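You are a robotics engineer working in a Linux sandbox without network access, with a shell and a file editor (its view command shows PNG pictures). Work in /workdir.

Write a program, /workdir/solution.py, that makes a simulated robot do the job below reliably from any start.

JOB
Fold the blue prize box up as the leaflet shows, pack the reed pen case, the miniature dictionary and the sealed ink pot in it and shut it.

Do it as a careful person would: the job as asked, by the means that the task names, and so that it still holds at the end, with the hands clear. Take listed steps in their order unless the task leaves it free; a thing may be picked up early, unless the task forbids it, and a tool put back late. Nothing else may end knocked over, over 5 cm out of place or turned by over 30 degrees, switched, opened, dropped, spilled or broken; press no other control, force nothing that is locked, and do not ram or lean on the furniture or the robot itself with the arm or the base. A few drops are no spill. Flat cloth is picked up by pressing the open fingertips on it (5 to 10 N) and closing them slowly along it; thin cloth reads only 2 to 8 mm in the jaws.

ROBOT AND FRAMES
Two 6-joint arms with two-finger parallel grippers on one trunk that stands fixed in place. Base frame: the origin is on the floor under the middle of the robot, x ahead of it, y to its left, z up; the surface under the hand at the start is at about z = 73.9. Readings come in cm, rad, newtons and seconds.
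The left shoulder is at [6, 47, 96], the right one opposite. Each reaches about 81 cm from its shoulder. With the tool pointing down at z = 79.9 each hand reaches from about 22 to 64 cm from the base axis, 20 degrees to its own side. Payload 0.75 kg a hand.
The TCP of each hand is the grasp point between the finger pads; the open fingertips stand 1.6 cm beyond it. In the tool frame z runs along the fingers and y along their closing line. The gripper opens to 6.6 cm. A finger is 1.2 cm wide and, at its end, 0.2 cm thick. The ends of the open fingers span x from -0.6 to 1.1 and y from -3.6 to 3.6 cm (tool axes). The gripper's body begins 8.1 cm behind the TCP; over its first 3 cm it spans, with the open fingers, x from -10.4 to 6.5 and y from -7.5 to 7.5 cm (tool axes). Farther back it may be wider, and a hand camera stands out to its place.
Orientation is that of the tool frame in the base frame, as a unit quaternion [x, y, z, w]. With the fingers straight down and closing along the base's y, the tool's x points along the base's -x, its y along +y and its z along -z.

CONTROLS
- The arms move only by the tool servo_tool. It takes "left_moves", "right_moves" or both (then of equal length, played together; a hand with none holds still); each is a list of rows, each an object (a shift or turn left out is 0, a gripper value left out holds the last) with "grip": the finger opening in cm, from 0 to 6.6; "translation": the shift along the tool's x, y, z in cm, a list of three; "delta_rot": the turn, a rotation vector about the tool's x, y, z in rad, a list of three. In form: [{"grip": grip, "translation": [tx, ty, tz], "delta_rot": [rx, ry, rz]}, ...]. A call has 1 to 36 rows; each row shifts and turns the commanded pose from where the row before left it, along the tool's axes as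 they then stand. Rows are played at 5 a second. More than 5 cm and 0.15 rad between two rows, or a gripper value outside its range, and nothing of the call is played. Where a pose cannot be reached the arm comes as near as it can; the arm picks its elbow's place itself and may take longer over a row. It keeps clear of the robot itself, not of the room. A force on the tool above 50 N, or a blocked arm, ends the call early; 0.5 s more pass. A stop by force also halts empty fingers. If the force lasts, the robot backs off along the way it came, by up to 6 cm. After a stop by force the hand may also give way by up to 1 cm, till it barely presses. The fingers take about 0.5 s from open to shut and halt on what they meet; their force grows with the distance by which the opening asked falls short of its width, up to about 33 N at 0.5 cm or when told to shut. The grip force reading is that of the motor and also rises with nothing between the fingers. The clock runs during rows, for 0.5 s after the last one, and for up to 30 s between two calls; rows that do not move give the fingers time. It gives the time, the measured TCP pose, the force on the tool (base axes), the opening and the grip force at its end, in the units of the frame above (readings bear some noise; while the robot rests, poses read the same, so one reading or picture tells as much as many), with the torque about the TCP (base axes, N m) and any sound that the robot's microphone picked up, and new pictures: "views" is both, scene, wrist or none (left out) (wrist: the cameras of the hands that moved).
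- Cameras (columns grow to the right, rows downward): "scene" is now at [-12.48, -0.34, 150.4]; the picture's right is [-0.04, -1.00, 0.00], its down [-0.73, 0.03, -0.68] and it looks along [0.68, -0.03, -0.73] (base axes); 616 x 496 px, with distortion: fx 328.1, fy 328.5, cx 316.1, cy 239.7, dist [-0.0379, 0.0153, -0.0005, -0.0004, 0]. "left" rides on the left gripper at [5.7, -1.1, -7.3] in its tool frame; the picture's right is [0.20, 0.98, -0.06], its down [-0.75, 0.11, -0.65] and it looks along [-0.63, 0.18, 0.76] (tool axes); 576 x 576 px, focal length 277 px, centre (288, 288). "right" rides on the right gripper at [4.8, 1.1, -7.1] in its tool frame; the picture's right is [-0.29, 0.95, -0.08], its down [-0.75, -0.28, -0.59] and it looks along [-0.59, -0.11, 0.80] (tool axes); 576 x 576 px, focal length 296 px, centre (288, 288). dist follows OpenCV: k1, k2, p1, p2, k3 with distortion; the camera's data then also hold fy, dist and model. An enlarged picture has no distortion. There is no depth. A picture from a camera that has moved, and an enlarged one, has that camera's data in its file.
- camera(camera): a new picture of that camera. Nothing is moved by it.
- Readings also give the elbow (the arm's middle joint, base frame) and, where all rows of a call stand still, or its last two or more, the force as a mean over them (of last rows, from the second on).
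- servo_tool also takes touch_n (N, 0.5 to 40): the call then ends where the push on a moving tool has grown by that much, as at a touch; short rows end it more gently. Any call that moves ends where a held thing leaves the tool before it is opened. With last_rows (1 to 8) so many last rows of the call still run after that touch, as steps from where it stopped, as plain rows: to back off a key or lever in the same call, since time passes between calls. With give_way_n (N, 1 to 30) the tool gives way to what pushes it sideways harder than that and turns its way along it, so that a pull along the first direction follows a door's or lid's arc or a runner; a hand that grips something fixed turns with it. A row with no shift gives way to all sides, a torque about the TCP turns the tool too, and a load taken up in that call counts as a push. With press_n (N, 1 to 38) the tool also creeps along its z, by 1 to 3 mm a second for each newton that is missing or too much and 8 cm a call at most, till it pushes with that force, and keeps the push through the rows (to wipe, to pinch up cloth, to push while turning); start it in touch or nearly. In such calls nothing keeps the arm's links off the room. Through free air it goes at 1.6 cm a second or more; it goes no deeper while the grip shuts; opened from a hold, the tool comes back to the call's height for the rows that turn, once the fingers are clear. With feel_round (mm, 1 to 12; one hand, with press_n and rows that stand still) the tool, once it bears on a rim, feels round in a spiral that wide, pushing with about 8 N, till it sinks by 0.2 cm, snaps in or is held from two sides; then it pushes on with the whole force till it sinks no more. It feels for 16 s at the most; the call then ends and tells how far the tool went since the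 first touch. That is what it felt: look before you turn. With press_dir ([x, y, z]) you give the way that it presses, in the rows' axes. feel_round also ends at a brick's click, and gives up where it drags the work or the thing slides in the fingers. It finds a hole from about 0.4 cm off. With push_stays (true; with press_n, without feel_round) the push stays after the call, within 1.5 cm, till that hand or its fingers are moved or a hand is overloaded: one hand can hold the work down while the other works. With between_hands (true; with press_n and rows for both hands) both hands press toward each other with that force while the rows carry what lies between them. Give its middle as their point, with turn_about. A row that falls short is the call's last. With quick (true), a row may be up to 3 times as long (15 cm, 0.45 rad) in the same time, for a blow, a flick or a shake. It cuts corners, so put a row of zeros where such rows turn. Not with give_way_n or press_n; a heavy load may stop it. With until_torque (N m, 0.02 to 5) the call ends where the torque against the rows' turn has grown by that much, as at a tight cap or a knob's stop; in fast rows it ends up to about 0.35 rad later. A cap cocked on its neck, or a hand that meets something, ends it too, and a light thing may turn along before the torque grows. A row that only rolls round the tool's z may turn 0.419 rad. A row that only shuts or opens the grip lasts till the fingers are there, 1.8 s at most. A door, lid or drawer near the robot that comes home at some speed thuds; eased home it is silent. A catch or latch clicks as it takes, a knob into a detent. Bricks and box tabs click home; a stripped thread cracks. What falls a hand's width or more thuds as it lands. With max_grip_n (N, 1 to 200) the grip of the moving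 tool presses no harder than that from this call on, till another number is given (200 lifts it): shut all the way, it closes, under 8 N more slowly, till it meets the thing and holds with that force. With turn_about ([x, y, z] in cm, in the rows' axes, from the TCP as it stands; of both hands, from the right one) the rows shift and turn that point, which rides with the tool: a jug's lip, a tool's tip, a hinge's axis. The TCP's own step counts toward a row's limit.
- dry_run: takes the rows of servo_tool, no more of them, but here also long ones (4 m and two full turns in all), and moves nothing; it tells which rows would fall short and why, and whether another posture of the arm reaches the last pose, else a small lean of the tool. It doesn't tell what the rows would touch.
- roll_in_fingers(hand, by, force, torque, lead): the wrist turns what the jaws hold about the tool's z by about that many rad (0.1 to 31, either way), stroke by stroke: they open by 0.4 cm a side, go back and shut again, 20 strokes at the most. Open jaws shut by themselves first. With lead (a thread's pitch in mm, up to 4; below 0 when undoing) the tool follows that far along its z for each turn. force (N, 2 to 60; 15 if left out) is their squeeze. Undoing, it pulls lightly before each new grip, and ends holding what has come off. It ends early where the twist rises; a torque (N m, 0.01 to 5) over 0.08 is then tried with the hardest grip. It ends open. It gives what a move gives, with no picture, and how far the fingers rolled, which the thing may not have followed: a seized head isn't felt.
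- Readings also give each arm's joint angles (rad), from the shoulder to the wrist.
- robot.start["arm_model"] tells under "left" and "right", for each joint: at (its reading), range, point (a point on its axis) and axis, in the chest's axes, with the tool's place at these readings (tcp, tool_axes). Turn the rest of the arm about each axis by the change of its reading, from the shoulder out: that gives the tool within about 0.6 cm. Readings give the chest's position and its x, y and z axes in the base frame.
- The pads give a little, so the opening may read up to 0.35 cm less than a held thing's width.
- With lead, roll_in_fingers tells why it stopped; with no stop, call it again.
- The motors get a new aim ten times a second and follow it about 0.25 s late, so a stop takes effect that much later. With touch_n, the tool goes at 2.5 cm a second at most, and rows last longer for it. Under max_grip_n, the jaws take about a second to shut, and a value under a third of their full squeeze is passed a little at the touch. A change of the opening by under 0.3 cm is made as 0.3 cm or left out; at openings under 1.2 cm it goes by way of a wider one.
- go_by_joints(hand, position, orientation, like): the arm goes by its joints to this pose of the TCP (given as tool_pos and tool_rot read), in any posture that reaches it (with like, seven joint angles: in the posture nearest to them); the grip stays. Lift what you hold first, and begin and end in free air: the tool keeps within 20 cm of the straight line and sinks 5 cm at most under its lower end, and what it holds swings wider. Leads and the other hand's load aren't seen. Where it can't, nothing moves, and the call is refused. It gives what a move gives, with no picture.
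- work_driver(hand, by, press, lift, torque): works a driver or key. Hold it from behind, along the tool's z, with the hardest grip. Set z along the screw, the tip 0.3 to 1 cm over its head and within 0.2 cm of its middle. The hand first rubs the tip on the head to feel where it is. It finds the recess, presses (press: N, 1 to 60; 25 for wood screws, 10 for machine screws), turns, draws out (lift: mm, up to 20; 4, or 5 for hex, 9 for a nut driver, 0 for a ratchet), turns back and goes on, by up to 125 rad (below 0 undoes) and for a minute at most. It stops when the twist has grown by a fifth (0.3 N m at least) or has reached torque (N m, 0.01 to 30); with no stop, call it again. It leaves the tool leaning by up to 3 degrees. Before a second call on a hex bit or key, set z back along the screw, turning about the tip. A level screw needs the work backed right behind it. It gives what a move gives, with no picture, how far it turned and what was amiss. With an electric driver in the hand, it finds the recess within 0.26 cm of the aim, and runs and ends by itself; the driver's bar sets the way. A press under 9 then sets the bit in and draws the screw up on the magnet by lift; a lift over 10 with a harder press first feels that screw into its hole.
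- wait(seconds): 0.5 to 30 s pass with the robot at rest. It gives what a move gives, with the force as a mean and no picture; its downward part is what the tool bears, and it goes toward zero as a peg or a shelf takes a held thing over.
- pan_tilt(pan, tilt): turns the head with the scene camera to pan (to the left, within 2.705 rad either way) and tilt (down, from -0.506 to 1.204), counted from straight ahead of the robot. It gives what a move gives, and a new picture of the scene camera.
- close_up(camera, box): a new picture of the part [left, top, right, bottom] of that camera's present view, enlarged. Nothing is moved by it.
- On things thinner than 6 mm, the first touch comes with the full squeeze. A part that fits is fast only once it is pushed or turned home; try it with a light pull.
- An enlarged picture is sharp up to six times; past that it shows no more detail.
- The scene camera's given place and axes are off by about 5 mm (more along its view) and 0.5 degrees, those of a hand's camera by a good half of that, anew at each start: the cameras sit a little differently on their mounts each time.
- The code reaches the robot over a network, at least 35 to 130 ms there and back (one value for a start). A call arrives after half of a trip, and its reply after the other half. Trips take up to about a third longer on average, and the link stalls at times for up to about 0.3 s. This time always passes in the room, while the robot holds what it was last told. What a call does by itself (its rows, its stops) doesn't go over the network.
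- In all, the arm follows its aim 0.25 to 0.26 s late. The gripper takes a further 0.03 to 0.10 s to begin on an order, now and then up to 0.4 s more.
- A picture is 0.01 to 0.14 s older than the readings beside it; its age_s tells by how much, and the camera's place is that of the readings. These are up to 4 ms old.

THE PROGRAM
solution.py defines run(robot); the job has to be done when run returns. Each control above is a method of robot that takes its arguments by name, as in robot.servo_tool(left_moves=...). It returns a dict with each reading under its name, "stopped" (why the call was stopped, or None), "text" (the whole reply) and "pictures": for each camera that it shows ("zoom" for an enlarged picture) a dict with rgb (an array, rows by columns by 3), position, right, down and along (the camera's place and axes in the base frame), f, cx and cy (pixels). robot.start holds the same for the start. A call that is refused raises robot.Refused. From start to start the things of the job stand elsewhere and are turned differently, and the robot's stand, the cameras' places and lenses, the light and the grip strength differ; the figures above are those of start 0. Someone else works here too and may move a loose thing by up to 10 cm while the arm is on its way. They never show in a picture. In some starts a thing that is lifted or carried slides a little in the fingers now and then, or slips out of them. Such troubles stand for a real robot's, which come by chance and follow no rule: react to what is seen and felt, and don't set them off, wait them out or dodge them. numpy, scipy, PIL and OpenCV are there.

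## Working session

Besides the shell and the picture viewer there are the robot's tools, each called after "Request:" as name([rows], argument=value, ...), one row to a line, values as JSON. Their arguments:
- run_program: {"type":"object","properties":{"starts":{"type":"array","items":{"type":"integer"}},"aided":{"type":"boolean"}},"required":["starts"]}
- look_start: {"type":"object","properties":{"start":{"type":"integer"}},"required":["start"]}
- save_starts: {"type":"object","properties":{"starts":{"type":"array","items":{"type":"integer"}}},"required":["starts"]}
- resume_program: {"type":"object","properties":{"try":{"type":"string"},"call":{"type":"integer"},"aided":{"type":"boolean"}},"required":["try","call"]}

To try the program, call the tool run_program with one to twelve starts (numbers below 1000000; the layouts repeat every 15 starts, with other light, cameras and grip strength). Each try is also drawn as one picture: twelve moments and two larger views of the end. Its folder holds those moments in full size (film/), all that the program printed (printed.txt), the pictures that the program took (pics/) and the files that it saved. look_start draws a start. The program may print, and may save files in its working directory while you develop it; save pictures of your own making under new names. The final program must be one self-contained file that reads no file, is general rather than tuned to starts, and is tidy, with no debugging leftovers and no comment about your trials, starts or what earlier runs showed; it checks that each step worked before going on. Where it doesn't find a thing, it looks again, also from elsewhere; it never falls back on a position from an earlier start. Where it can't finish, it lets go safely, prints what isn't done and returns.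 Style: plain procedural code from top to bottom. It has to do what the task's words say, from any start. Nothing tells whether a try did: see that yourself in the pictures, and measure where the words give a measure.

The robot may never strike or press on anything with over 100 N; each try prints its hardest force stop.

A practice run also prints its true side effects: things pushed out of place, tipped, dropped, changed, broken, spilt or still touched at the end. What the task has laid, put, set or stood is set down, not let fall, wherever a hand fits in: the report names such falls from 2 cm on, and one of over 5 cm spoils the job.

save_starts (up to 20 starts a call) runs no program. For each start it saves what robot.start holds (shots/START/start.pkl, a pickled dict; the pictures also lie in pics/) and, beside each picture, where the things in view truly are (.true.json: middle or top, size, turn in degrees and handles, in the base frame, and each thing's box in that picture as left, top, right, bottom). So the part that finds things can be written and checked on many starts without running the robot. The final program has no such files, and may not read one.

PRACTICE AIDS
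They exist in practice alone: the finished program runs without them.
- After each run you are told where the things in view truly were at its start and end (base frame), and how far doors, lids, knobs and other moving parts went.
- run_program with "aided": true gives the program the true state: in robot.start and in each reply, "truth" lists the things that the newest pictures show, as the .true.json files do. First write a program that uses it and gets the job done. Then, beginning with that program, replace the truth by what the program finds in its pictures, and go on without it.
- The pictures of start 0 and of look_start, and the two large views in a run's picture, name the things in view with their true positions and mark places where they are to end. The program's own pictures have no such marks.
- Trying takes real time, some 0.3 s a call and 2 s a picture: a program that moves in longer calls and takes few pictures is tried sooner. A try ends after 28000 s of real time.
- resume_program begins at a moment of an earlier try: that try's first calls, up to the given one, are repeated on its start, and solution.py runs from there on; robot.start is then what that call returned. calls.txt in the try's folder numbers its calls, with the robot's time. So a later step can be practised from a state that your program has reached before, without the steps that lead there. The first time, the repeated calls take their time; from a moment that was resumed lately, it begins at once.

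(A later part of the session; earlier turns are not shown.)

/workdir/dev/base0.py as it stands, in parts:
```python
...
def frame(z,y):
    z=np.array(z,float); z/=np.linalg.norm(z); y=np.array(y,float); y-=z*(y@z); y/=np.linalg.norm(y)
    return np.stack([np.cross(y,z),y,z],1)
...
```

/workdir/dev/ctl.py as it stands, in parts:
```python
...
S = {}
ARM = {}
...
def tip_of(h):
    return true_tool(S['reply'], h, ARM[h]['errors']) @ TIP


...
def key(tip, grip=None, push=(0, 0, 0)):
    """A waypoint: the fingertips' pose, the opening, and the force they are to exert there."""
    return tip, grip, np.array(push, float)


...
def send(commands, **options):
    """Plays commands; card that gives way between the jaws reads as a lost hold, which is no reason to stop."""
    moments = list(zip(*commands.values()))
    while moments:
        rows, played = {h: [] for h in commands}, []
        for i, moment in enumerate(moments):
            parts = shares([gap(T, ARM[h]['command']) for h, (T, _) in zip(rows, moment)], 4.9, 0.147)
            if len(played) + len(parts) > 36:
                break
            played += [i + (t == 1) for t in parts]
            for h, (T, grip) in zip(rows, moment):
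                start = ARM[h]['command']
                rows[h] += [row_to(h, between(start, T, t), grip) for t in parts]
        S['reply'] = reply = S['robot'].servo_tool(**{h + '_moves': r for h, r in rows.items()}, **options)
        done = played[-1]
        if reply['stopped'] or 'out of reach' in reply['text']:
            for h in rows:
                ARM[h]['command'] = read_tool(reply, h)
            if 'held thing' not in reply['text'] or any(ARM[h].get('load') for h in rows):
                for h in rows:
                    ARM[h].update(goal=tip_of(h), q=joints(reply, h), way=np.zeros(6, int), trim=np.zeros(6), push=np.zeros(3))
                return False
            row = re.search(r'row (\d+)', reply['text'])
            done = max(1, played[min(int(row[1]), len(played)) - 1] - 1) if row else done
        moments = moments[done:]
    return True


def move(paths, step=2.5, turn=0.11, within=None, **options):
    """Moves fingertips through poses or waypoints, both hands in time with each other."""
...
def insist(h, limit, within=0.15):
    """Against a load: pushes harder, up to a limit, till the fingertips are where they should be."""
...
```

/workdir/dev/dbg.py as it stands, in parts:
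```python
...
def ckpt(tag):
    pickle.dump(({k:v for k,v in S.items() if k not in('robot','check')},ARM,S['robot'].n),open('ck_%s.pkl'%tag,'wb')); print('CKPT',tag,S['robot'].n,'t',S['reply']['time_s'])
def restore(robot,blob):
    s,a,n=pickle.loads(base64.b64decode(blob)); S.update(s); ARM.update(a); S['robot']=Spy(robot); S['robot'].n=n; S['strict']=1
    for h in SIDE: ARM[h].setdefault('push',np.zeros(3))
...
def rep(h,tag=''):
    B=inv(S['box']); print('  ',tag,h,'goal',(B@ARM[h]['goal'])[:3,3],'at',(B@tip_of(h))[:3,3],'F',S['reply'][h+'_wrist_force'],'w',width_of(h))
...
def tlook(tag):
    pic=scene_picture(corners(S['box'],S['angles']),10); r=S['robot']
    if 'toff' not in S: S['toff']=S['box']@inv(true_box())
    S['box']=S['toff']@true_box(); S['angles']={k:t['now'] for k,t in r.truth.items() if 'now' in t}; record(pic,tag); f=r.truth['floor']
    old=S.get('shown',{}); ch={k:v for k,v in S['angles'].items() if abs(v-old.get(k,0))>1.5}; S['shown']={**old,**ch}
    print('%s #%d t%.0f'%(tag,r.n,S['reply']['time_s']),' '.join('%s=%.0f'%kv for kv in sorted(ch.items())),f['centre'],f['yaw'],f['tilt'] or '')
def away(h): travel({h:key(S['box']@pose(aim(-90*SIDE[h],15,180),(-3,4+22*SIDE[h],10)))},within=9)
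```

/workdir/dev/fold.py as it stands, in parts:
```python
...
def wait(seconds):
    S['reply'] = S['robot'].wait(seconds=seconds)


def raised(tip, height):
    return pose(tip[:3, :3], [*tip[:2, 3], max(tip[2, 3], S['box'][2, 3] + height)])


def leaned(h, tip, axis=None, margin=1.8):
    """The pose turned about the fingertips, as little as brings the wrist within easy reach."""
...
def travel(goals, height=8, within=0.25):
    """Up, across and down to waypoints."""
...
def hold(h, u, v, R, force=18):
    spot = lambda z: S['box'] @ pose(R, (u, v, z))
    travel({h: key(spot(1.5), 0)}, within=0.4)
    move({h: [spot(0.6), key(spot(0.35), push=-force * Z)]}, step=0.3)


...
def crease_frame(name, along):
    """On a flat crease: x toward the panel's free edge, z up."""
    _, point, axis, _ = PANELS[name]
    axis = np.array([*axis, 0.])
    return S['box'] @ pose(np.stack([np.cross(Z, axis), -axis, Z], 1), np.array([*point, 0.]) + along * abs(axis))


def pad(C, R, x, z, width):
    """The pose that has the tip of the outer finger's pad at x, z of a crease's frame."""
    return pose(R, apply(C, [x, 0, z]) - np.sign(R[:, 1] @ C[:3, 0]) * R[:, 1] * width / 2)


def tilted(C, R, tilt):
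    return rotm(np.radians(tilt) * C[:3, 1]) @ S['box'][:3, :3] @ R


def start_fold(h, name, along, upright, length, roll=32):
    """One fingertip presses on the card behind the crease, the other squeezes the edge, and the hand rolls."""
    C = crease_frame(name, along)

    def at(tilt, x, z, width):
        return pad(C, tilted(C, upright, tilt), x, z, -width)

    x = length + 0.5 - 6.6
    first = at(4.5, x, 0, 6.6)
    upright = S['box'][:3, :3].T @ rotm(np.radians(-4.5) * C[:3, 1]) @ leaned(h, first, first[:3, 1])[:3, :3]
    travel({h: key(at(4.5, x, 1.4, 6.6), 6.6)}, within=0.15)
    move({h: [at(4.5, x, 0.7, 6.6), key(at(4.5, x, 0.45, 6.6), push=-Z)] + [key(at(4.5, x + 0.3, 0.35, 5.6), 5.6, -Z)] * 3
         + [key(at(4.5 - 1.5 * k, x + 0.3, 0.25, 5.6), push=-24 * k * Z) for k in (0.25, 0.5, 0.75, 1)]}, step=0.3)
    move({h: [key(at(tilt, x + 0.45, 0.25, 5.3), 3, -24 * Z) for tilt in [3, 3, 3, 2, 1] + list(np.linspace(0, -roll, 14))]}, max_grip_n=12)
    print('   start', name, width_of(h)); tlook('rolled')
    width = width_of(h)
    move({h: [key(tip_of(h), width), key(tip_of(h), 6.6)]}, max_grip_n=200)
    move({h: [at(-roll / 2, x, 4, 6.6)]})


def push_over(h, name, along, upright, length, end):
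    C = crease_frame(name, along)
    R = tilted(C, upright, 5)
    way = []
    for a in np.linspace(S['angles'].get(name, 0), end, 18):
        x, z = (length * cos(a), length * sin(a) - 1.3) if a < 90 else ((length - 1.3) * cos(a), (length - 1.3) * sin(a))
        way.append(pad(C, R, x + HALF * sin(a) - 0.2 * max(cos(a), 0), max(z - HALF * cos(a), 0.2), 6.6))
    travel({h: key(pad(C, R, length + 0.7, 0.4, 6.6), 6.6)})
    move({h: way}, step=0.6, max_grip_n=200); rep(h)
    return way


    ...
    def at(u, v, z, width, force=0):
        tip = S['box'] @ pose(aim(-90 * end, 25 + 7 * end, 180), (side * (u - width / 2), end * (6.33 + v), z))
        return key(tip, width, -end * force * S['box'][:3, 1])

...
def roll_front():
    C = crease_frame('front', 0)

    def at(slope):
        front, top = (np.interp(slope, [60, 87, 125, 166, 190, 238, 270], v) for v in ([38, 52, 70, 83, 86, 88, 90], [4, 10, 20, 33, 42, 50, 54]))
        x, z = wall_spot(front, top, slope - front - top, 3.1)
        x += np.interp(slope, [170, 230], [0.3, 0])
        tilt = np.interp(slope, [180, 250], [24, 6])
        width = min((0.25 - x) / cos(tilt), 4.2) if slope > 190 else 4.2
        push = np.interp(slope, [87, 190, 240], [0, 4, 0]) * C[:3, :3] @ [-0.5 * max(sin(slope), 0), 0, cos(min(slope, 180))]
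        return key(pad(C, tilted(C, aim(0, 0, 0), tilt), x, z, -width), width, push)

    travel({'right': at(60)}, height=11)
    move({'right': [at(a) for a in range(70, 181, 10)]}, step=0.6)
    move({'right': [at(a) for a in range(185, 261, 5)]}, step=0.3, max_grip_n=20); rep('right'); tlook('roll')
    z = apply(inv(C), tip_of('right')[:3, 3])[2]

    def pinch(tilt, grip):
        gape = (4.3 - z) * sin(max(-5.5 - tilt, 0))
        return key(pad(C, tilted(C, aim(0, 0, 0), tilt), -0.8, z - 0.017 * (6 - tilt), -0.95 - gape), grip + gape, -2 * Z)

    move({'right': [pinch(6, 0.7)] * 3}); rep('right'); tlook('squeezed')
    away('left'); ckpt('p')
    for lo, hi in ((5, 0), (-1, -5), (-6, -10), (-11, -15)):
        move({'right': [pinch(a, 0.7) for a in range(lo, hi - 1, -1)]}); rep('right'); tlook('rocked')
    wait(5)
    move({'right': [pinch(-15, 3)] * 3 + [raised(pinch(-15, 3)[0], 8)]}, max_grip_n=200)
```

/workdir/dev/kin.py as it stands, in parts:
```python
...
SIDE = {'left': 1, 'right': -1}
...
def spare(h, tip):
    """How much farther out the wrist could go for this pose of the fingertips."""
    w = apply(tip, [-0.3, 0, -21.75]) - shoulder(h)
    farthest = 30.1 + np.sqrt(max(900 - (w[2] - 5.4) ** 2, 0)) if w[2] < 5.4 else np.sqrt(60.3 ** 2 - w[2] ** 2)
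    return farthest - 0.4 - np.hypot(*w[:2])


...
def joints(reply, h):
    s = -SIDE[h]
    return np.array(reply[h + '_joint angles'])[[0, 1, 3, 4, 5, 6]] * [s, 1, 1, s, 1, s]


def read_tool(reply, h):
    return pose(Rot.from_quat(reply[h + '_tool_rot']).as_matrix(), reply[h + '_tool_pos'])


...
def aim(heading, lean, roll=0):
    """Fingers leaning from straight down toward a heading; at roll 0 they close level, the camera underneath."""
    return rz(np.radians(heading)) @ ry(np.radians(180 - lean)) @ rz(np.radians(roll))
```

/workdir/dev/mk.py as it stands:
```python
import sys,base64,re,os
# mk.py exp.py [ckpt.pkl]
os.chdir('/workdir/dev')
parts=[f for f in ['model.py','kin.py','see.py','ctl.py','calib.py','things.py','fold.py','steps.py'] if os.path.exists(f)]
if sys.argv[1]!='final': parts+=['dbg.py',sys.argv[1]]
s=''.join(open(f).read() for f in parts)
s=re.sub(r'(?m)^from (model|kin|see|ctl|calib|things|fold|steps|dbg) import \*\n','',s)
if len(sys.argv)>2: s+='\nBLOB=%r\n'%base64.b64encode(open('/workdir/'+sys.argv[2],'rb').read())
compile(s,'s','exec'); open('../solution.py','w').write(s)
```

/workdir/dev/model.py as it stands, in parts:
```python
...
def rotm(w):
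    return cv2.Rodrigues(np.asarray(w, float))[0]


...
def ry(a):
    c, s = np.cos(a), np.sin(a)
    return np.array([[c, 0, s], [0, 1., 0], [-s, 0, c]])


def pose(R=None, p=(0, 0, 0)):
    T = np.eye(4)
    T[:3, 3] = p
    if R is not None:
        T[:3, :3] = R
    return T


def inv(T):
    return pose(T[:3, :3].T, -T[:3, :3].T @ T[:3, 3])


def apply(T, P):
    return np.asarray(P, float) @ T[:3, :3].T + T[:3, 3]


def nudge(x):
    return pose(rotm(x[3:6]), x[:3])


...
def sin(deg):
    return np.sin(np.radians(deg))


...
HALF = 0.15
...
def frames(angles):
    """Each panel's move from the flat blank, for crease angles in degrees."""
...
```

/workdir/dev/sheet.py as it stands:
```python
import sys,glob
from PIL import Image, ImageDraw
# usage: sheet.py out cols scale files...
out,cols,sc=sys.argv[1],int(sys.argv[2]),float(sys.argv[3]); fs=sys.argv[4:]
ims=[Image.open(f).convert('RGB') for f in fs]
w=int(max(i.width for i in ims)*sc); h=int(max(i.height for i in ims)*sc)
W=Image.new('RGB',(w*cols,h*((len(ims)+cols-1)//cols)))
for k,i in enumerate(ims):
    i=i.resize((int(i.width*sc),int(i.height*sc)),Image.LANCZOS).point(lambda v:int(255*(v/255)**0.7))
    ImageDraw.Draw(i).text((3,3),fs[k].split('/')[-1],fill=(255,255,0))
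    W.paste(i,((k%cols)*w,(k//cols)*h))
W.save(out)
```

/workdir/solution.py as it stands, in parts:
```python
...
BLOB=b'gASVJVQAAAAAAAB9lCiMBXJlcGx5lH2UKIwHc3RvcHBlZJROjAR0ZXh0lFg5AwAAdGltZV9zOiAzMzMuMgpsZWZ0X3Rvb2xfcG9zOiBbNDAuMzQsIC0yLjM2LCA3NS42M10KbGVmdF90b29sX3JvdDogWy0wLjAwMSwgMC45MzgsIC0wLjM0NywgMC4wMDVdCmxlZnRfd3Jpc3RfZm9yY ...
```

Request:
resume_program(try="030_start0", call=152, aided=true)

```text
start 0: the program ran to its end; ended at 375 s after 22 calls; force stops 0; side effects: none; picture: runs/035_start0/film.png
truly, at the start (base frame, cm): blue prize box middle [42.5, -12.3, 74.0], turned 2.0 degrees; reed pen case middle [42.8, 24.4, 75.0], turned -2.0 degrees; blue prize box inside top [42.5, -12.2, 74.2], turned 2.0 degrees; miniature dictionary middle [56.5, -37.8, 75.1], turned -62.0 degrees; sealed ink pot middle [36.2, -35.0, 75.5], turned -133.0 degrees; blue prize box inner wall middle [43.0, -26.1, 74.0], turned to 0.0 degrees (shut 90.0, open 0.0); blue prize box wall top middle [42.9, -23.6, 74.0], turned to -0.0 degrees (shut 90.0, open 0.0); blue prize box left front ear middle [32.0, -21.7, 74.0], turned to -0.0 degrees (shut 90.0, open 0.0); blue prize box front wall middle [42.8, -21.2, 74.0], turned to -0.0 degrees (shut 90.0, open 0.0); blue prize box left lid wing middle [32.1, 4.7, 74.0], turned to 0.0 degrees (shut 90.0, open 0.0); blue prize box lid middle [41.9, 4.8, 74.0], turned to -0.0 degrees (shut 90.0, open 0.0); blue prize box left back ear middle [31.4, -3.9, 74.0], turned to 0.0 degrees (shut 90.0, open 0.0); blue prize box back wall middle [42.2, -3.5, 74.0], turned to -0.0 degrees (shut 90.0, open 0.0); blue prize box left side middle [31.7, -12.7, 74.0], turned to 0.0 degrees (shut 90.0,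 open 0.0); blue prize box lid flap middle [41.7, 12.6, 74.0], turned to 0.0 degrees (shut 90.0, open 0.0); blue prize box right front ear middle [53.6, -21.0, 74.0], turned to -0.0 degrees (shut 90.0, open 0.0)
truly, at the end (base frame, cm): blue prize box middle [39.9, -5.4, 74.0], turned -1.0 degrees; reed pen case middle [42.8, 24.4, 75.0], turned -2.0 degrees; blue prize box inside top [39.9, -5.3, 74.2], turned -1.0 degrees; sealed ink pot middle [36.2, -35.0, 75.5], turned -133.0 degrees; blue prize box wall top middle [39.8, -11.8, 78.4], turned to 78.0 degrees (shut 90.0, open 0.0); blue prize box lid flap middle [40.3, 19.6, 74.0], turned to 0.0 degrees (shut 90.0, open 0.0); blue prize box front wall middle [39.8, -12.1, 76.2], turned to 89.4 degrees (shut 90.0, open 0.0); blue prize box left front ear middle [33.8, -11.7, 76.2], turned to 89.5 degrees (shut 90.0, open 0.0); blue prize box inner wall middle [39.8, -11.4, 76.3], turned to 100.8 degrees (shut 90.0, open 0.0); blue prize box lid middle [40.2, 11.7, 74.0], turned to 0.0 degrees (shut 90.0, open 0.0); blue prize box right front ear middle [45.8, -11.9, 76.2], turned to 89.5 degrees (shut 90.0, open 0.0); blue prize box left lid wing middle [30.4, 12.1, 74.0], turned to 0.0 degrees (shut 90.0, open 0.0); blue prize box right lid wing middle [50.0, 11.8, 74.0], turned to 0.0 degrees (shut 90.0, open 0.0); blue prize box left side middle [31.2, -5.3, 76.2], turned to 88.6 degrees (shut 90.0, open 0.0); blue prize box back wall middle [40.1, 3.4, 74.0], turned to -0.0 degrees (shut 90.0, open 0.0); blue prize box left back ear middle [33.7, 1.2, 76.2], turned to 85.6 degrees (shut 90.0, open 0.0)
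truly, parts that move: blue prize box inner wall turns from 90 (shut) to 0 (open) degrees: 0 at the start, 0 to 118.1 on the way, 100.8 at the end; blue prize box wall top turns from 90 (shut) to 0 (open) degrees: -0 at the start, -0 to 79.4 on the way, 78 at the end; blue prize box left front ear turns from 90 (shut) to 0 (open) degrees: -0 at the start, -0 to 92.1 on the way, 89.5 at the end; blue prize box front wall turns from 90 (shut) to 0 (open) degrees: -0 at the start, -0 to 90.7 on the way, 89.4 at the end; blue prize box left lid wing turns from 90 (shut) to 0 (open) degrees: 0 at the start, 0 to 0 on the way, 0 at the end; blue prize box lid turns from 90 (shut) to 0 (open) degrees: -0 at the start, -0 to -0 on the way, 0 at the end; blue prize box left back ear turns from 90 (shut) to 0 (open) degrees: 0 at the start, 0 to 85.6 on the way, 85.6 at the end; blue prize box back wall turns from 90 (shut) to 0 (open) degrees: -0 at the start, -0.8 to -0 on the way, -0 at the end
   [155 346s] stopped in row 17 (right hand): the held thing left the tool; the commanded pose is now the measured one
    right goal [ 0.   -6.19  1.63] at [ 0.12 -6.11  2.22] F [4.1, 3.7, 0.2] w 1.48
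roll #157 t347 far=88 far_fe=90 front=89 inner=105 near=88 near_fe=90 top=60 [39.9, -5.6, 74.0] 0.0 
    right goal [ 0.   -6.32  2.17] at [-0.21 -6.49  2.17] F [5.2, 6.4, 0.0] w 0.9
squeezed #159 t349 front=90 inner=118 top=62 [39.6, -5.8, 74.0] 0.0 
CKPT p 160 t 353.1
    right goal [ 0.35 -6.12  2.12] at [ 0.3  -6.05  2.15] F [-7.3, -6.5, 7.1] w 0.86
rocked #162 t355 inner=111 top=69 [39.8, -5.5, 74.0] -1.0 
    right goal [ 0.22 -6.42  2.07] at [ 0.18 -6.36  2.13] F [-6.2, -7.9, 7.8] w 0.9
rocked #164 t357 inner=106 top=74 [39.8, -5.5, 74.0] -1.0 
   [165 359s] heard: click, click
    right goal [ 0.22 -6.5   2.04] at [ 0.26 -6.37  2.08] F [-5.5, -6.9, 8.2] w 1.04
rocked #166 t359 inner=101 top=79 [39.9, -5.4, 74.0] -1.0 
    right goal [ 0.12 -6.67  2.03] at [ 0.19 -6.54  2.03] F [-6.2, -8.3, 7.4] w 1.22
rocked #168 t361  [39.9, -5.4, 74.0] -1.0 
free #171 t369  [39.9, -5.4, 74.0] -1.0 
front #174 t375  [39.9, -5.4, 74.0] -1.0 
CKPT f 174 t 375.2
```

```bash
cd /workdir
python3 - <<'E'
s=open('/workdir/dev/fold.py').read()
s=s.replace('''    x = length + 0.5 - 6.6
    first = at(4.5, x, 0, 6.6)
    upright = S['box'][:3, :3].T @ rotm(np.radians(-4.5) * C[:3, 1]) @ leaned(h, first, first[:3, 1])[:3, :3]
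''','''    x, plumb = length + 0.5 - 6.6, upright
    for lean in sorted(range(-25, 26), key=abs):
        upright = plumb @ ry(np.radians(lean))
        if min(spare(h, at(tilt, x, 0, 6)) for tilt in (4.5, -roll)) > 1.8:
            break
    C = C @ pose(None, 0.45 * abs(sin(lean)) * Z); print('   lean', lean)
''')
a=s.index("    away('left'); ckpt('p')")
s=s[:a]+'''    away('left'); ckpt('p')
    move({'right': [pinch(a, 0.7) for a in range(5, -13, -1)]}); rep('right'); tlook('rocked')
    move({'right': [pinch(-12, 3)] * 3 + [raised(pinch(-12, 3)[0], 8)]}, max_grip_n=200)


def wall_grip(grip, z=2.8, box=None):
    return key((S['box'] if box is None else box) @ pose(aim(0, 0, 0), (0, -6.32, z)), grip)


def shift_tray(target):
    travel({'right': wall_grip(3.5)})
    move({'right': [wall_grip(0.6)] * 4}, max_grip_n=15)
    move({'right': [wall_grip(0.6, 2.8, target)] * 3 + [wall_grip(3.5, 2.8, target)] * 3}, step=0.8)
    move({'right': [wall_grip(3.5, 7, target)]}, max_grip_n=200)


def fold_rim(name, along, upright, end):
    way = push_over('left', name, along, upright, 3.5, end)
    insist('left', 12); rep('left')
    wait(7); tlook('held')
    move({'left': way[:6:-2]})
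'''
open('/workdir/dev/fold.py','w').write(s)
E
cat > dev/e11.py <<'E'
def run(robot):
    restore(robot,BLOB)
    W=pose(None,(40,-9,S['box'][2,3])); shift_tray(W); S['box']=W; away('right'); tlook('moved')
    for name,along,up in (('flap',0,aim(0,0,0)),('far_wing',19,aim(-90,0,0)),('near_wing',19,aim(-90,0,0))):
        start_fold('left',name,along,up,3.5,roll=30); S['angles'][name]=19; tlook('free')
    away('left'); hold('right',0,11.8,aim(90,28,90),22); tlook('hold'); ckpt('g')
    for name,along,up,end in (('far_wing',19.5,aim(-90,18,180),152),('near_wing',19.5,aim(-90,18,180),152),('flap',0,aim(-90,15,-90),160)):
        fold_rim(name,along,up,end); tlook('free')
    away('right'); away('left'); tlook('rims'); ckpt('h')
E
python3 dev/mk.py e11.py runs/035_start0/ck_f.pkl;  python3 dev/fake.py | grep -B1 -E "CHECK|lean"
```

```text
-- moved 179
   lean 0
--
-- free 184
   lean -3
--
-- free 189
   lean 0
--
-- g 197
   CHECK 199 {'hands': -0.1}
--
-- free 201
   CHECK 203 {'hands': -0.1}
--
-- free 205
   CHECK 207 {'hands': -0.2}
```

```bash
cd /workdir; sed -i 's/max(z - HALF \* cos(a), 0.2)/max(z - HALF * cos(a), 0.4)/' dev/fold.py; sed -i "s/hold('right',0,11.8,aim(90,28,90),22)/hold('right',0,11.4,aim(90,29,90),22)/" dev/e11.py; python3 dev/mk.py e11.py runs/035_start0/ck_f.pkl
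```

```text
(no output)
```

Request:
resume_program(try="035_start0", call=174, aided=true)

```text
start 0: the program ran to its end; ended at 533 s after 82 calls; force stops 0; side effects: none; picture: runs/036_start0/film.png
truly, at the start (base frame, cm): blue prize box middle [42.5, -12.3, 74.0], turned 2.0 degrees; reed pen case middle [42.8, 24.4, 75.0], turned -2.0 degrees; blue prize box inside top [42.5, -12.2, 74.2], turned 2.0 degrees; miniature dictionary middle [56.5, -37.8, 75.1], turned -62.0 degrees; sealed ink pot middle [36.2, -35.0, 75.5], turned -133.0 degrees; blue prize box inner wall middle [43.0, -26.1, 74.0], turned to 0.0 degrees (shut 90.0, open 0.0); blue prize box wall top middle [42.9, -23.6, 74.0], turned to -0.0 degrees (shut 90.0, open 0.0); blue prize box left front ear middle [32.0, -21.7, 74.0], turned to -0.0 degrees (shut 90.0, open 0.0); blue prize box front wall middle [42.8, -21.2, 74.0], turned to -0.0 degrees (shut 90.0, open 0.0); blue prize box left lid wing middle [32.1, 4.7, 74.0], turned to 0.0 degrees (shut 90.0, open 0.0); blue prize box lid middle [41.9, 4.8, 74.0], turned to -0.0 degrees (shut 90.0, open 0.0); blue prize box left back ear middle [31.4, -3.9, 74.0], turned to 0.0 degrees (shut 90.0, open 0.0); blue prize box back wall middle [42.2, -3.5, 74.0], turned to -0.0 degrees (shut 90.0, open 0.0); blue prize box left side middle [31.7, -12.7, 74.0], turned to 0.0 degrees (shut 90.0, open 0.0); blue prize box lid flap middle [41.7, 12.6, 74.0], turned to 0.0 degrees (shut 90.0, open 0.0); blue prize box right front ear middle [53.6, -21.0, 74.0], turned to -0.0 degrees (shut 90.0, open 0.0)
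truly, at the end (base frame, cm): blue prize box middle [38.0, -10.3, 74.0], turned 1.0 degrees; reed pen case middle [42.8, 24.4, 75.0], turned -2.0 degrees; blue prize box inside top [38.0, -10.1, 74.2], turned 1.0 degrees; miniature dictionary middle [56.5, -37.8, 75.1], turned -62.0 degrees; sealed ink pot middle [36.2, -35.0, 75.5], turned -133.0 degrees; blue prize box wall top middle [38.1, -16.7, 78.4], turned to 76.2 degrees (shut 90.0, open 0.0); blue prize box lid flap middle [37.6, 14.7, 74.0], turned to 0.0 degrees (shut 90.0, open 0.0); blue prize box front wall middle [38.1, -17.0, 76.2], turned to 89.5 degrees (shut 90.0, open 0.0); blue prize box inner wall middle [38.1, -16.3, 76.4], turned to 102.5 degrees (shut 90.0, open 0.0); blue prize box left front ear middle [32.1, -16.7, 76.2], turned to 89.5 degrees (shut 90.0, open 0.0); blue prize box right front ear middle [44.1, -16.6, 76.2], turned to 89.5 degrees (shut 90.0, open 0.0); blue prize box lid middle [37.7, 6.8, 74.0], turned to 0.0 degrees (shut 90.0, open 0.0); blue prize box left lid wing middle [27.9, 6.9, 74.0], turned to 0.1 degrees (shut 90.0, open 0.0); blue prize box right lid wing middle [47.5, 7.2, 74.0], turned to 0.1 degrees (shut 90.0, open 0.0); blue prize box left side middle [29.3, -10.4, 76.2], turned to 88.6 degrees (shut 90.0, open 0.0); blue prize box right side middle [46.7, -10.2, 76.2], turned to 88.6 degrees (shut 90.0, open 0.0)
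truly, parts that move: blue prize box inner wall turns from 90 (shut) to 0 (open) degrees: 0 at the start, 0 to 118.1 on the way, 102.5 at the end; blue prize box wall top turns from 90 (shut) to 0 (open) degrees: -0 at the start, -0 to 79.4 on the way, 76.2 at the end; blue prize box left front ear turns from 90 (shut) to 0 (open) degrees: -0 at the start, -0 to 92.1 on the way, 89.5 at the end; blue prize box front wall turns from 90 (shut) to 0 (open) degrees: -0 at the start, -0 to 90.7 on the way, 89.5 at the end; blue prize box left lid wing turns from 90 (shut) to 0 (open) degrees: 0 at the start, 0 to 0.1 on the way, 0.1 at the end; blue prize box lid turns from 90 (shut) to 0 (open) degrees: -0 at the start, -0 to 0.2 on the way, 0 at the end; blue prize box left back ear turns from 90 (shut) to 0 (open) degrees: 0 at the start, 0 to 85.6 on the way, 85.5 at the end; blue prize box back wall turns from 90 (shut) to 0 (open) degrees: -0 at the start, -0.8 to -0 on the way, -0 at the end
moved #182 t391 top=76 [39.5, -9.1, 74.0] -1.0 
   lean 0
   start flap 2.92
rolled #190 t407  [39.5, -9.1, 74.0] -1.0 
free #193 t410  [39.5, -9.1, 74.0] -1.0 
   lean -4
   start far_wing 2.99
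rolled #201 t426  [38.7, -9.3, 74.0] 0.0 
free #204 t429  [38.7, -9.3, 74.0] 0.0 
   lean 0
   start near_wing 2.99
rolled #212 t444  [38.7, -9.3, 74.0] 0.0 
free #215 t447  [38.7, -9.3, 74.0] 0.0 
hold #220 t460  [38.5, -9.5, 74.0] 1.0 
CKPT g 220 t 459.6
    left goal [ 3.06 19.5   1.45] at [ 4.09 18.04  4.91] F [0.3, 0.0, 2.2] w 6.59
    left goal [ 3.06 19.5   1.45] at [ 3.62 18.45  3.43] F [-0.1, 0.1, 1.9] w 6.59
held #229 t479  [38.5, -9.5, 74.0] 1.0 
free #231 t481  [38.5, -9.5, 74.0] 1.0 
    left goal [-3.06 19.5   1.45] at [-2.24 17.48  4.86] F [-6.3, 4.7, 2.4] w 6.59
    left goal [-3.06 19.5   1.45] at [-2.67 18.43  3.61] F [1.0, -0.1, 1.0] w 6.59
held #240 t500  [38.5, -9.5, 74.0] 1.0 
free #242 t502  [38.5, -9.5, 74.0] 1.0 
   CHECK 248 {'hands': -0.1}
    left goal [ 0.   18.13  2.02] at [ 1.18 16.7   5.24] F [-6.1, 7.6, 2.9] w 6.55
    left goal [ 0.   18.13  2.02] at [ 0.54 17.24  3.73] F [0.9, -0.1, 3.4] w 6.59
held #251 t523  [38.5, -9.5, 74.0] 1.0 
free #253 t525  [38.5, -9.5, 74.0] 1.0 
rims #256 t533  [38.0, -10.3, 74.0] 1.0 
CKPT h 256 t 532.7
```

```bash
cd /workdir; python3 - <<'E'
s=open('/workdir/dev/ctl.py').read()
s=s.replace("""            for h in rows:
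                ARM[h]['command'] = read_tool(reply, h)
            if 'held thing' not in reply['text'] or any(ARM[h].get('load') for h in rows):
                for h in rows:
                    ARM[h].update(goal=tip_of(h), q=joints(reply, h), way=np.zeros(6, int), trim=np.zeros(6), push=np.zeros(3))
                return False
""","""            harmless = 'held thing' in reply['text'] and not any(ARM[h].get('load') for h in rows)
            for h in SIDE:
                ARM[h]['command'] = read_tool(reply, h)
                if h not in rows or not harmless:
                    ARM[h].update(goal=tip_of(h), q=joints(reply, h), way=np.zeros(6, int), trim=np.zeros(6), push=np.zeros(3))
            if not harmless:
                return False
""")
open('/workdir/dev/ctl.py','w').write(s)
E
grep -rh "out of reach" runs/*/printed.txt | cut -c1-300 | head -5
sed -i 's/    restore(robot,BLOB)/    restore(robot,BLOB); roll_front(); away("right"); tlook("front"); ckpt("f")/' dev/e11.py;  python3 dev/mk.py e11.py runs/030_start0/ck_e.pkl
```

```text
   [32 49s] right hand out of reach, approached as far as the arm can: row 19 (row 19: joint 2 at its end (1 is at the shoulder); short by 1.3 cm and 0.0 rad)
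   [42 68s] right hand out of reach, approached as far as the arm can: row 11 (row 11: the arm can't take that pose from this posture; short by 1.0 cm and 0.052 rad)
   [54 79s] right hand out of reach, approached as far as the arm can: row 1 (row 1: the arm would meet the robot's body; short by 1.4 cm and 0.0 rad)
   [56 80s] right hand out of reach, approached as far as the arm can: row 1 (row 1: the arm would meet the robot's body; short by 1.2 cm and 0.017 rad)
   [58 81s] right hand out of reach, approached as far as the arm can: row 2 (row 2: the arm would meet the robot's body; short by 1.4 cm and 0.017 rad)
```

Request:
resume_program(try="030_start0", call=152, aided=true)

```text
start 0: the program ran to its end; ended at 527 s after 90 calls; force stops 0; side effects: none; picture: runs/037_start0/film.png
truly, at the start (base frame, cm): blue prize box middle [42.5, -12.3, 74.0], turned 2.0 degrees; reed pen case middle [42.8, 24.4, 75.0], turned -2.0 degrees; blue prize box inside top [42.5, -12.2, 74.2], turned 2.0 degrees; miniature dictionary middle [56.5, -37.8, 75.1], turned -62.0 degrees; sealed ink pot middle [36.2, -35.0, 75.5], turned -133.0 degrees; blue prize box inner wall middle [43.0, -26.1, 74.0], turned to 0.0 degrees (shut 90.0, open 0.0); blue prize box wall top middle [42.9, -23.6, 74.0], turned to -0.0 degrees (shut 90.0, open 0.0); blue prize box left front ear middle [32.0, -21.7, 74.0], turned to -0.0 degrees (shut 90.0, open 0.0); blue prize box front wall middle [42.8, -21.2, 74.0], turned to -0.0 degrees (shut 90.0, open 0.0); blue prize box left lid wing middle [32.1, 4.7, 74.0], turned to 0.0 degrees (shut 90.0, open 0.0); blue prize box lid middle [41.9, 4.8, 74.0], turned to -0.0 degrees (shut 90.0, open 0.0); blue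 prize box left back ear middle [31.4, -3.9, 74.0], turned to 0.0 degrees (shut 90.0, open 0.0); blue prize box back wall middle [42.2, -3.5, 74.0], turned to -0.0 degrees (shut 90.0, open 0.0); blue prize box left side middle [31.7, -12.7, 74.0], turned to 0.0 degrees (shut 90.0, open 0.0); blue prize box lid flap middle [41.7, 12.6, 74.0], turned to 0.0 degrees (shut 90.0, open 0.0); blue prize box right front ear middle [53.6, -21.0, 74.0], turned to -0.0 degrees (shut 90.0, open 0.0)
truly, at the end (base frame, cm): blue prize box middle [40.6, -13.5, 74.0], turned -1.0 degrees; reed pen case middle [42.8, 24.4, 75.0], turned -2.0 degrees; blue prize box inside top [40.6, -13.3, 74.2], turned -1.0 degrees; miniature dictionary middle [56.5, -37.8, 75.1], turned -62.0 degrees; sealed ink pot middle [36.2, -35.0, 75.5], turned -133.0 degrees; blue prize box lid flap middle [41.1, 9.6, 75.7], turned to 96.0 degrees (shut 90.0, open 0.0); blue prize box wall top middle [40.4, -19.8, 78.4], turned to 77.3 degrees (shut 90.0, open 0.0); blue prize box front wall middle [40.4, -20.1, 76.2], turned to 89.5 degrees (shut 90.0, open 0.0); blue prize box left front ear middle [34.4, -19.7, 76.2], turned to 89.5 degrees (shut 90.0, open 0.0); blue prize box inner wall middle [40.4, -19.4, 76.3], turned to 101.6 degrees (shut 90.0, open 0.0); blue prize box left lid wing middle [32.6, 4.1, 75.6], turned to 85.6 degrees (shut 90.0, open 0.0); blue prize box lid middle [40.9, 3.7, 74.0], turned to 0.0 degrees (shut 90.0, open 0.0); blue prize box right front ear middle [46.4, -19.9, 76.2], turned to 89.5 degrees (shut 90.0, open 0.0); blue prize box right lid wing middle [49.2, 3.7, 75.6], turned to 87.9 degrees (shut 90.0, open 0.0); blue prize box left side middle [31.9, -13.3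, 76.2], turned to 88.6 degrees (shut 90.0, open 0.0); blue prize box back wall middle [40.8, -4.6, 74.0], turned to -0.0 degrees (shut 90.0, open 0.0)
truly, parts that move: blue prize box inner wall turns from 90 (shut) to 0 (open) degrees: 0 at the start, 0 to 114.9 on the way, 101.6 at the end; blue prize box wall top turns from 90 (shut) to 0 (open) degrees: -0 at the start, -0 to 80.3 on the way, 77.3 at the end; blue prize box left front ear turns from 90 (shut) to 0 (open) degrees: -0 at the start, -0 to 92.1 on the way, 89.5 at the end; blue prize box front wall turns from 90 (shut) to 0 (open) degrees: -0 at the start, -0 to 90.7 on the way, 89.5 at the end; blue prize box left lid wing turns from 90 (shut) to 0 (open) degrees: 0 at the start, 0 to 156.4 on the way, 85.6 at the end; blue prize box lid turns from 90 (shut) to 0 (open) degrees: -0 at the start, -0 to 0.1 on the way, 0 at the end; blue prize box left back ear turns from 90 (shut) to 0 (open) degrees: 0 at the start, 0 to 85.6 on the way, 85.4 at the end; blue prize box back wall turns from 90 (shut) to 0 (open) degrees: -0 at the start, -0.1 to -0 on the way, -0 at the end
   [155 346s] stopped in row 17 (right hand): the held thing left the tool; the commanded pose is now the measured one
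    right goal [ 0.   -6.19  1.63] at [ 0.12 -6.22  1.93] F [9.0, 3.5, -2.4] w 1.12
roll #157 t346 far=88 far_fe=90 front=89 inner=102 near=88 near_fe=90 top=71 [39.9, -5.6, 74.0] 0.0 
    right goal [ 0.   -6.32  1.88] at [-0.02 -6.4   2.12] F [8.1, 8.0, -0.1] w 0.94
squeezed #159 t348 inner=115 top=65 [39.8, -5.7, 74.0] 0.0 
CKPT p 160 t 351.8
   [161 356s] heard: click, click
    right goal [ 0.1  -6.35  1.75] at [ 0.29 -6.1   1.97] F [-5.8, -7.0, 9.5] w 1.12
rocked #162 t356 inner=100 top=80 [40.0, -5.3, 74.0] 0.0 
front #165 t362 top=79 [40.0, -5.3, 74.0] 0.0 
CKPT f 165 t 362.5
moved #172 t378  [39.3, -9.2, 74.0] -1.0 
   lean 0
   start flap 4.82
rolled #176 t394 flap=50 [39.6, -9.8, 74.0] -2.0 
free #179 t397 flap=21 [39.7, -12.0, 74.0] -2.0 
   lean -15
   start far_wing 4.93
rolled #187 t417 far_wing=50 [39.5, -11.5, 74.0] -1.0 
free #190 t420 far_wing=22 [39.0, -11.8, 74.0] 1.0 
   lean 0
   start near_wing 4.9
rolled #198 t439 near_wing=52 [39.8, -12.3, 74.0] 1.0 
free #201 t442 near_wing=23 [41.1, -12.6, 74.0] -1.0 
hold #208 t456  [41.0, -12.7, 74.0] -1.0 
CKPT g 208 t 456.0
    left goal [ 3.06 19.5   1.45] at [ 4.39 19.51  2.79] F [11.4, -4.1, 3.2] w 6.59
    left goal [ 3.06 19.5   1.45] at [ 2.81 19.42  1.39] F [2.5, -2.5, 0.8] w 6.55
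held #216 t474 far_wing=155 [41.0, -12.7, 74.0] -1.0 
free #218 t476 far_wing=88 [41.0, -12.7, 74.0] -1.0 
    left goal [-3.06 19.5   1.45] at [-3.33 19.36  1.61] F [-8.0, 7.2, 7.0] w 6.59
    left goal [-3.06 19.5   1.45] at [-3.07 19.38  1.52] F [1.2, -6.5, -3.9] w 6.59
held #226 t495 near_wing=149 [41.1, -12.8, 74.0] -1.0 
free #228 t497 near_wing=86 [41.1, -12.8, 74.0] -1.0 
   CHECK 232 {'hands': -0.1}
    left goal [ 0.   18.13  2.02] at [ 0.4  18.2   2.29] F [-5.6, 7.6, 5.5] w 6.59
    left goal [ 0.   18.13  2.02] at [ 0.01 18.15  1.9 ] F [1.4, 3.1, 5.4] w 6.59
held #237 t517 flap=161 [41.0, -12.9, 74.0] -1.0 
free #239 t519 flap=96 [41.0, -12.9, 74.0] -1.0 
rims #242 t527  [40.6, -13.5, 74.0] -1.0 
CKPT h 242 t 527.1
```

```bash
cd /workdir
cat >> dev/fold.py <<'E'


def lid_spot(back, lid, out=10.0):
    """A spot on the lid's outer face, as x, z of the back crease's frame."""
    p = apply(frames(dict(back=back, lid=lid))['lid'], [0, 10.95 + out, -HALF])
    return p[1] - 6.65, p[2]


def raise_back(target):
    """Tips the box by its front wall, so that a finger gets under the lid."""
    travel({'right': wall_grip(3.5)})
    move({'right': [wall_grip(0.5)] * 4}, max_grip_n=20)
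    edge = pose(None, (0, -6.8, -HALF))
    move({'right': [wall_grip(0.5, 2.8, target), wall_grip(0.5, 2.8, target @ edge @ nudge([0, 0, 0, 0.16, 0, 0]) @ inv(edge))]}, step=0.8, turn=0.03)
    tlook('tipped'); S['box'] = target
    C = crease_frame('back', 0)
    R = tilted(C, aim(0, 0, 0), 45)
    travel({'left': key(pad(C, R, 21, 4, 6.6), 6.6)}, height=11)
    move({'left': [pad(C, R, 18, 1, 6.6), pad(C, R, 14.6, 0.9, 6.6)]}, step=0.8)
    move({'right': [key(wall_grip(0.5)[0], push=-5 * Z)]}, turn=0.03); tlook('under')
    way = [pad(C, R, *lid_spot(a, 4 + 0.1 * a), 6.6) for a in np.linspace(8, 90, 14)]
    move({'left': way}, step=1); rep('left')
    wait(7); tlook('held')
    move({'left': way[:4:-1]})
    move({'right': [wall_grip(0.5)] * 3 + [wall_grip(3.5)] * 3 + [wall_grip(3.5, 7)]}, max_grip_n=200)
    move({'left': [way[5] @ pose(None, -7 * Z)]})


def shut_lid():
    C = crease_frame('back', 0)

    def side_grip(grip, back=0, force=0):
        return key(S['box'] @ pose(aim(90, 35, 0), (-8.7, -3, 3)) @ pose(None, -back * Z), grip, -force * Z)

    def at(back, lid, force=0):
        return key(pad(C, tilted(C, aim(0, 0, 0), 40), *lid_spot(back, lid), 0), 0, -force * Z)

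    travel({'right': side_grip(2.5), 'left': at(40, 0)}, height=12)
    move({'right': [side_grip(0)] * 4 + [side_grip(0, 0, 8)]}, max_grip_n=15)
    move({'left': [at(50, 3), at(60, 6), at(70, 10), at(80, 18), at(84, 28), at(84, 38), at(84, 48)]}, step=0.8); rep('left'); tlook('half')
    move({'right': [side_grip(0)] * 3 + [side_grip(2.5)] * 3 + [side_grip(2.5, 8)]}, max_grip_n=200); tlook('let go')
    move({'left': [at(84, a) for a in (55, 62, 70)]}, step=0.5); rep('left'); tlook('wings')
    move({'left': [at(84, a) for a in (78, 86)]}, step=0.5); rep('left'); tlook('flap')
    move({'left': [at(87, 88), at(90, 90), at(90, 90, 4), at(90, 90, 8)]}, step=0.3); rep('left'); tlook('down')
    wait(8)
    move({'left': [at(90, 90, 4), at(90, 90), at(90, 60)]}, step=0.8); tlook('free')
E
cat > dev/e12.py <<'E'
def run(robot):
    restore(robot,BLOB)
    raise_back(pose(None,(40,-9,S['box'][2,3]))); away('right'); tlook('back'); ckpt('i')
    shut_lid(); away('left'); wait(10); tlook('end')
E
python3 dev/mk.py e12.py runs/037_start0/ck_h.pkl;  python3 dev/fake.py | grep -B1 -E "CHECK|lean"
```

```text
(no output)
```

Request:
resume_program(try="037_start0", call=242, aided=true)

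```text
start 0: the program ran to its end; ended at 624 s after 36 calls; force stops 0; side effects: none; picture: runs/038_start0/film.png
truly, at the start (base frame, cm): blue prize box middle [42.5, -12.3, 74.0], turned 2.0 degrees; reed pen case middle [42.8, 24.4, 75.0], turned -2.0 degrees; blue prize box inside top [42.5, -12.2, 74.2], turned 2.0 degrees; miniature dictionary middle [56.5, -37.8, 75.1], turned -62.0 degrees; sealed ink pot middle [36.2, -35.0, 75.5], turned -133.0 degrees; blue prize box inner wall middle [43.0, -26.1, 74.0], turned to 0.0 degrees (shut 90.0, open 0.0); blue prize box wall top middle [42.9, -23.6, 74.0], turned to -0.0 degrees (shut 90.0, open 0.0); blue prize box left front ear middle [32.0, -21.7, 74.0], turned to -0.0 degrees (shut 90.0, open 0.0); blue prize box front wall middle [42.8, -21.2, 74.0], turned to -0.0 degrees (shut 90.0, open 0.0); blue prize box left lid wing middle [32.1, 4.7, 74.0], turned to 0.0 degrees (shut 90.0, open 0.0); blue prize box lid middle [41.9, 4.8, 74.0], turned to -0.0 degrees (shut 90.0, open 0.0); blue prize box left back ear middle [31.4, -3.9, 74.0], turned to 0.0 degrees (shut 90.0, open 0.0); blue prize box back wall middle [42.2, -3.5, 74.0], turned to -0.0 degrees (shut 90.0, open 0.0); blue prize box left side middle [31.7, -12.7, 74.0], turned to 0.0 degrees (shut 90.0, open 0.0); blue prize box lid flap middle [41.7, 12.6, 74.0], turned to 0.0 degrees (shut 90.0, open 0.0); blue prize box right front ear middle [53.6, -21.0, 74.0], turned to -0.0 degrees (shut 90.0, open 0.0)
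truly, at the end (base frame, cm): blue prize box middle [38.9, -22.5, 78.3], turned -2.0 degrees; reed pen case middle [42.8, 24.4, 75.0], turned -2.0 degrees; blue prize box inside top [39.0, -22.3, 78.3], turned -2.0 degrees; miniature dictionary middle [56.5, -37.8, 75.1], turned -62.0 degrees; sealed ink pot middle [36.2, -35.0, 75.5], turned -133.0 degrees; blue prize box left front ear middle [32.9, -25.8, 84.1], turned to 89.6 degrees (shut 90.0, open 0.0); blue prize box left side middle [30.3, -20.9, 80.0], turned to 89.1 degrees (shut 90.0, open 0.0); blue prize box wall top middle [38.9, -24.5, 85.8], turned to 75.3 degrees (shut 90.0, open 0.0); blue prize box inner wall middle [38.9, -25.5, 84.0], turned to 103.4 degrees (shut 90.0, open 0.0); blue prize box front wall middle [38.8, -26.2, 84.3], turned to 89.5 degrees (shut 90.0, open 0.0); blue prize box left back ear middle [32.9, -15.9, 75.8], turned to 85.3 degrees (shut 90.0, open 0.0); blue prize box lid flap middle [39.5, -1.0, 75.7], turned to 96.0 degrees (shut 90.0, open 0.0); blue prize box right front ear middle [44.8, -26.1, 84.1], turned to 89.5 degrees (shut 90.0, open 0.0); blue prize box back wall middle [39.1, -15.2, 74.0], turned to 40.5 degrees (shut 90.0, open 0.0); blue prize box left lid wing middle [31.1, -6.4, 75.6], turned to 85.5 degrees (shut 90.0, open 0.0); blue prize box right side middle [47.7, -21.3, 80.0], turned to 88.6 degrees (shut 90.0, open 0.0)
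truly, parts that move: blue prize box inner wall turns from 90 (shut) to 0 (open) degrees: 0 at the start, 0 to 114.9 on the way, 103.4 at the end; blue prize box wall top turns from 90 (shut) to 0 (open) degrees: -0 at the start, -0 to 80.3 on the way, 75.3 at the end; blue prize box left front ear turns from 90 (shut) to 0 (open) degrees: -0 at the start, -0 to 92.1 on the way, 89.6 at the end; blue prize box front wall turns from 90 (shut) to 0 (open) degrees: -0 at the start, -0 to 90.7 on the way, 89.5 at the end; blue prize box left lid wing turns from 90 (shut) to 0 (open) degrees: 0 at the start, 0 to 156.4 on the way, 85.5 at the end; blue prize box lid turns from 90 (shut) to 0 (open) degrees: -0 at the start, -0.6 to 10.4 on the way, -0.5 at the end; blue prize box left back ear turns from 90 (shut) to 0 (open) degrees: 0 at the start, 0 to 85.7 on the way, 85.3 at the end; blue prize box back wall turns from 90 (shut) to 0 (open) degrees: -0 at the start, -0.1 to 44.8 on the way, 40.5 at the end
tipped #246 t536 inner=104 top=77 [39.0, -9.3, 75.4] -1.0 9
under #251 t546 lid=4 [39.1, -9.7, 74.0] -2.0 
    left goal [ 0.05  2.43 16.41] at [ 0.19  2.76 16.23] F [-6.5, 7.3, 0.7] w 6.59
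held #254 t560 lid=9 [39.1, -9.8, 74.0] -2.0 
back #259 t570 back=44 lid=0 [39.1, -9.8, 74.0] -2.0 
CKPT i 259 t 570.2
    left goal [ 0.    0.52 11.81] at [ 0.11  0.73 11.43] F [-7.4, 8.6, 0.3] w 0.0
half #264 t587  [39.0, -13.2, 74.5] -2.0 4
let go #266 t590 back=42 [39.1, -15.8, 74.0] -2.0 
    left goal [-0.22  4.17  8.79] at [-0.16  4.4   8.49] F [-7.0, 8.7, 1.5] w 0.0
wings #268 t593  [39.1, -19.6, 75.2] -1.0 10
    left goal [-0.22  7.08  4.96] at [-0.07  7.32  4.51] F [-7.1, 8.8, 1.8] w 0.0
flap #270 t595  [39.0, -22.2, 76.5] -1.0 22
    left goal [-0.21  9.05  1.95] at [-0.91 10.19 -0.58] F [1.5, -1.2, 2.2] w 0.0
down #272 t598  [38.9, -22.6, 78.2] -2.0 39
free #275 t609  [38.9, -22.5, 78.3] -2.0 40
end #278 t623  [38.9, -22.5, 78.3] -2.0 40
```

```bash
cd /workdir; python3 dev/sheet.py view/a.png 3 0.7 runs/038_start0/s_{246,251,254,259,264,266}*.png
```

```text
(no output)
```

View /workdir/view/a.png

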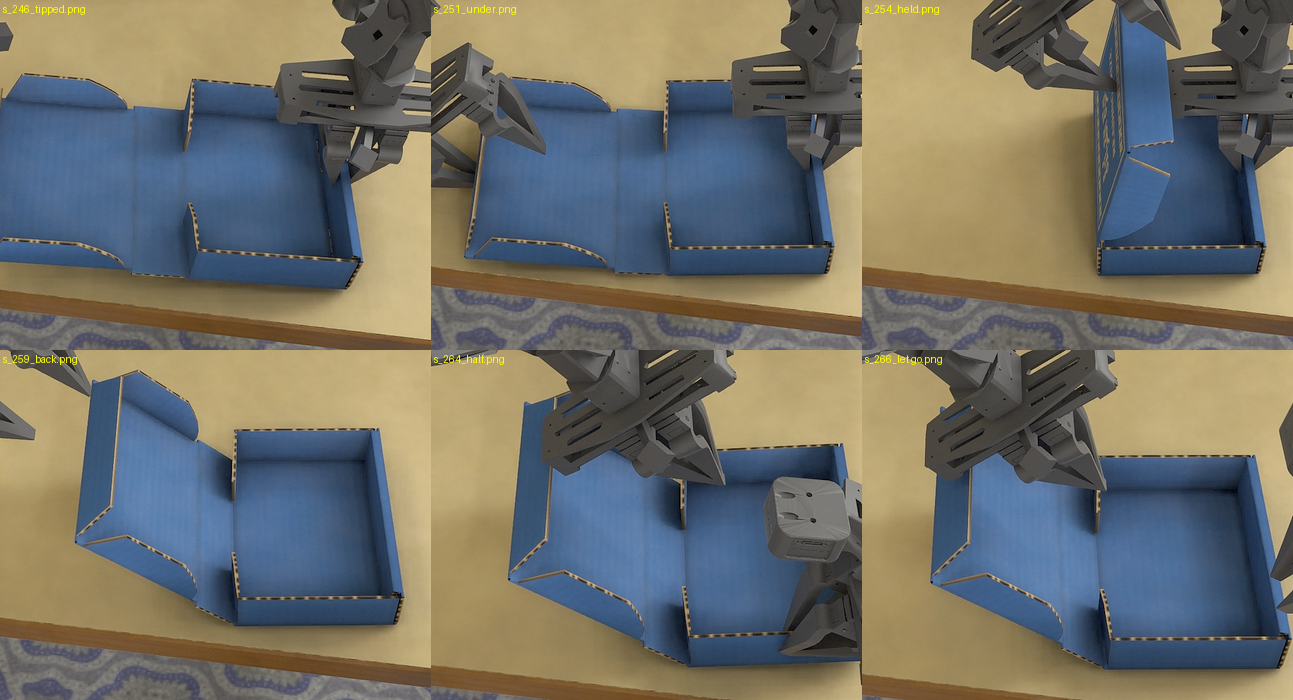

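```bash
cd /workdir; python3 - <<'E'
s=open('/workdir/dev/fold.py').read()
s=s.replace("""    def at(back, lid, force=0):
        return key(pad(C, tilted(C, aim(0, 0, 0), 40), *lid_spot(back, lid), 0), 0, -force * Z)

    travel({'right': side_grip(2.5), 'left': at(40, 0)}, height=12)
""","""    def at(back, lid, force=0):
        width = np.interp(back + lid, [70, 110], [4, 0])
        R = tilted(C, aim(0, 0, 0), np.interp(back + lid, [50, 150], [55, 30]))
        return key(pad(C, R, *lid_spot(back, lid), width), width, -force * Z)

    travel({'right': side_grip(2.5), 'left': key(pose(None, 7 * C[:3, 0]) @ at(40, 0)[0], 0)}, height=12)
""").replace("width = np.interp(back + lid, [70, 110], [4, 0])","width = 0").replace("[55, 30]","[65, 30]").replace("[at(50, 3), at(60, 6)","[at(42, 0), at(50, 3), at(60, 6)")
open('/workdir/dev/fold.py','w').write(s)
E
cat > dev/e12.py <<'E'
def run(robot):
    restore(robot,BLOB)
    shut_lid(); away('left'); wait(10); tlook('end')
E
python3 dev/mk.py e12.py runs/038_start0/ck_i.pkl;  python3 dev/fake.py | grep -B1 -E "CHECK|lean"
```

```text
   CHECK 262 {'hands': -0.3}
--
-- flap 266
   CHECK 267 {'left reach': -0.3}
```

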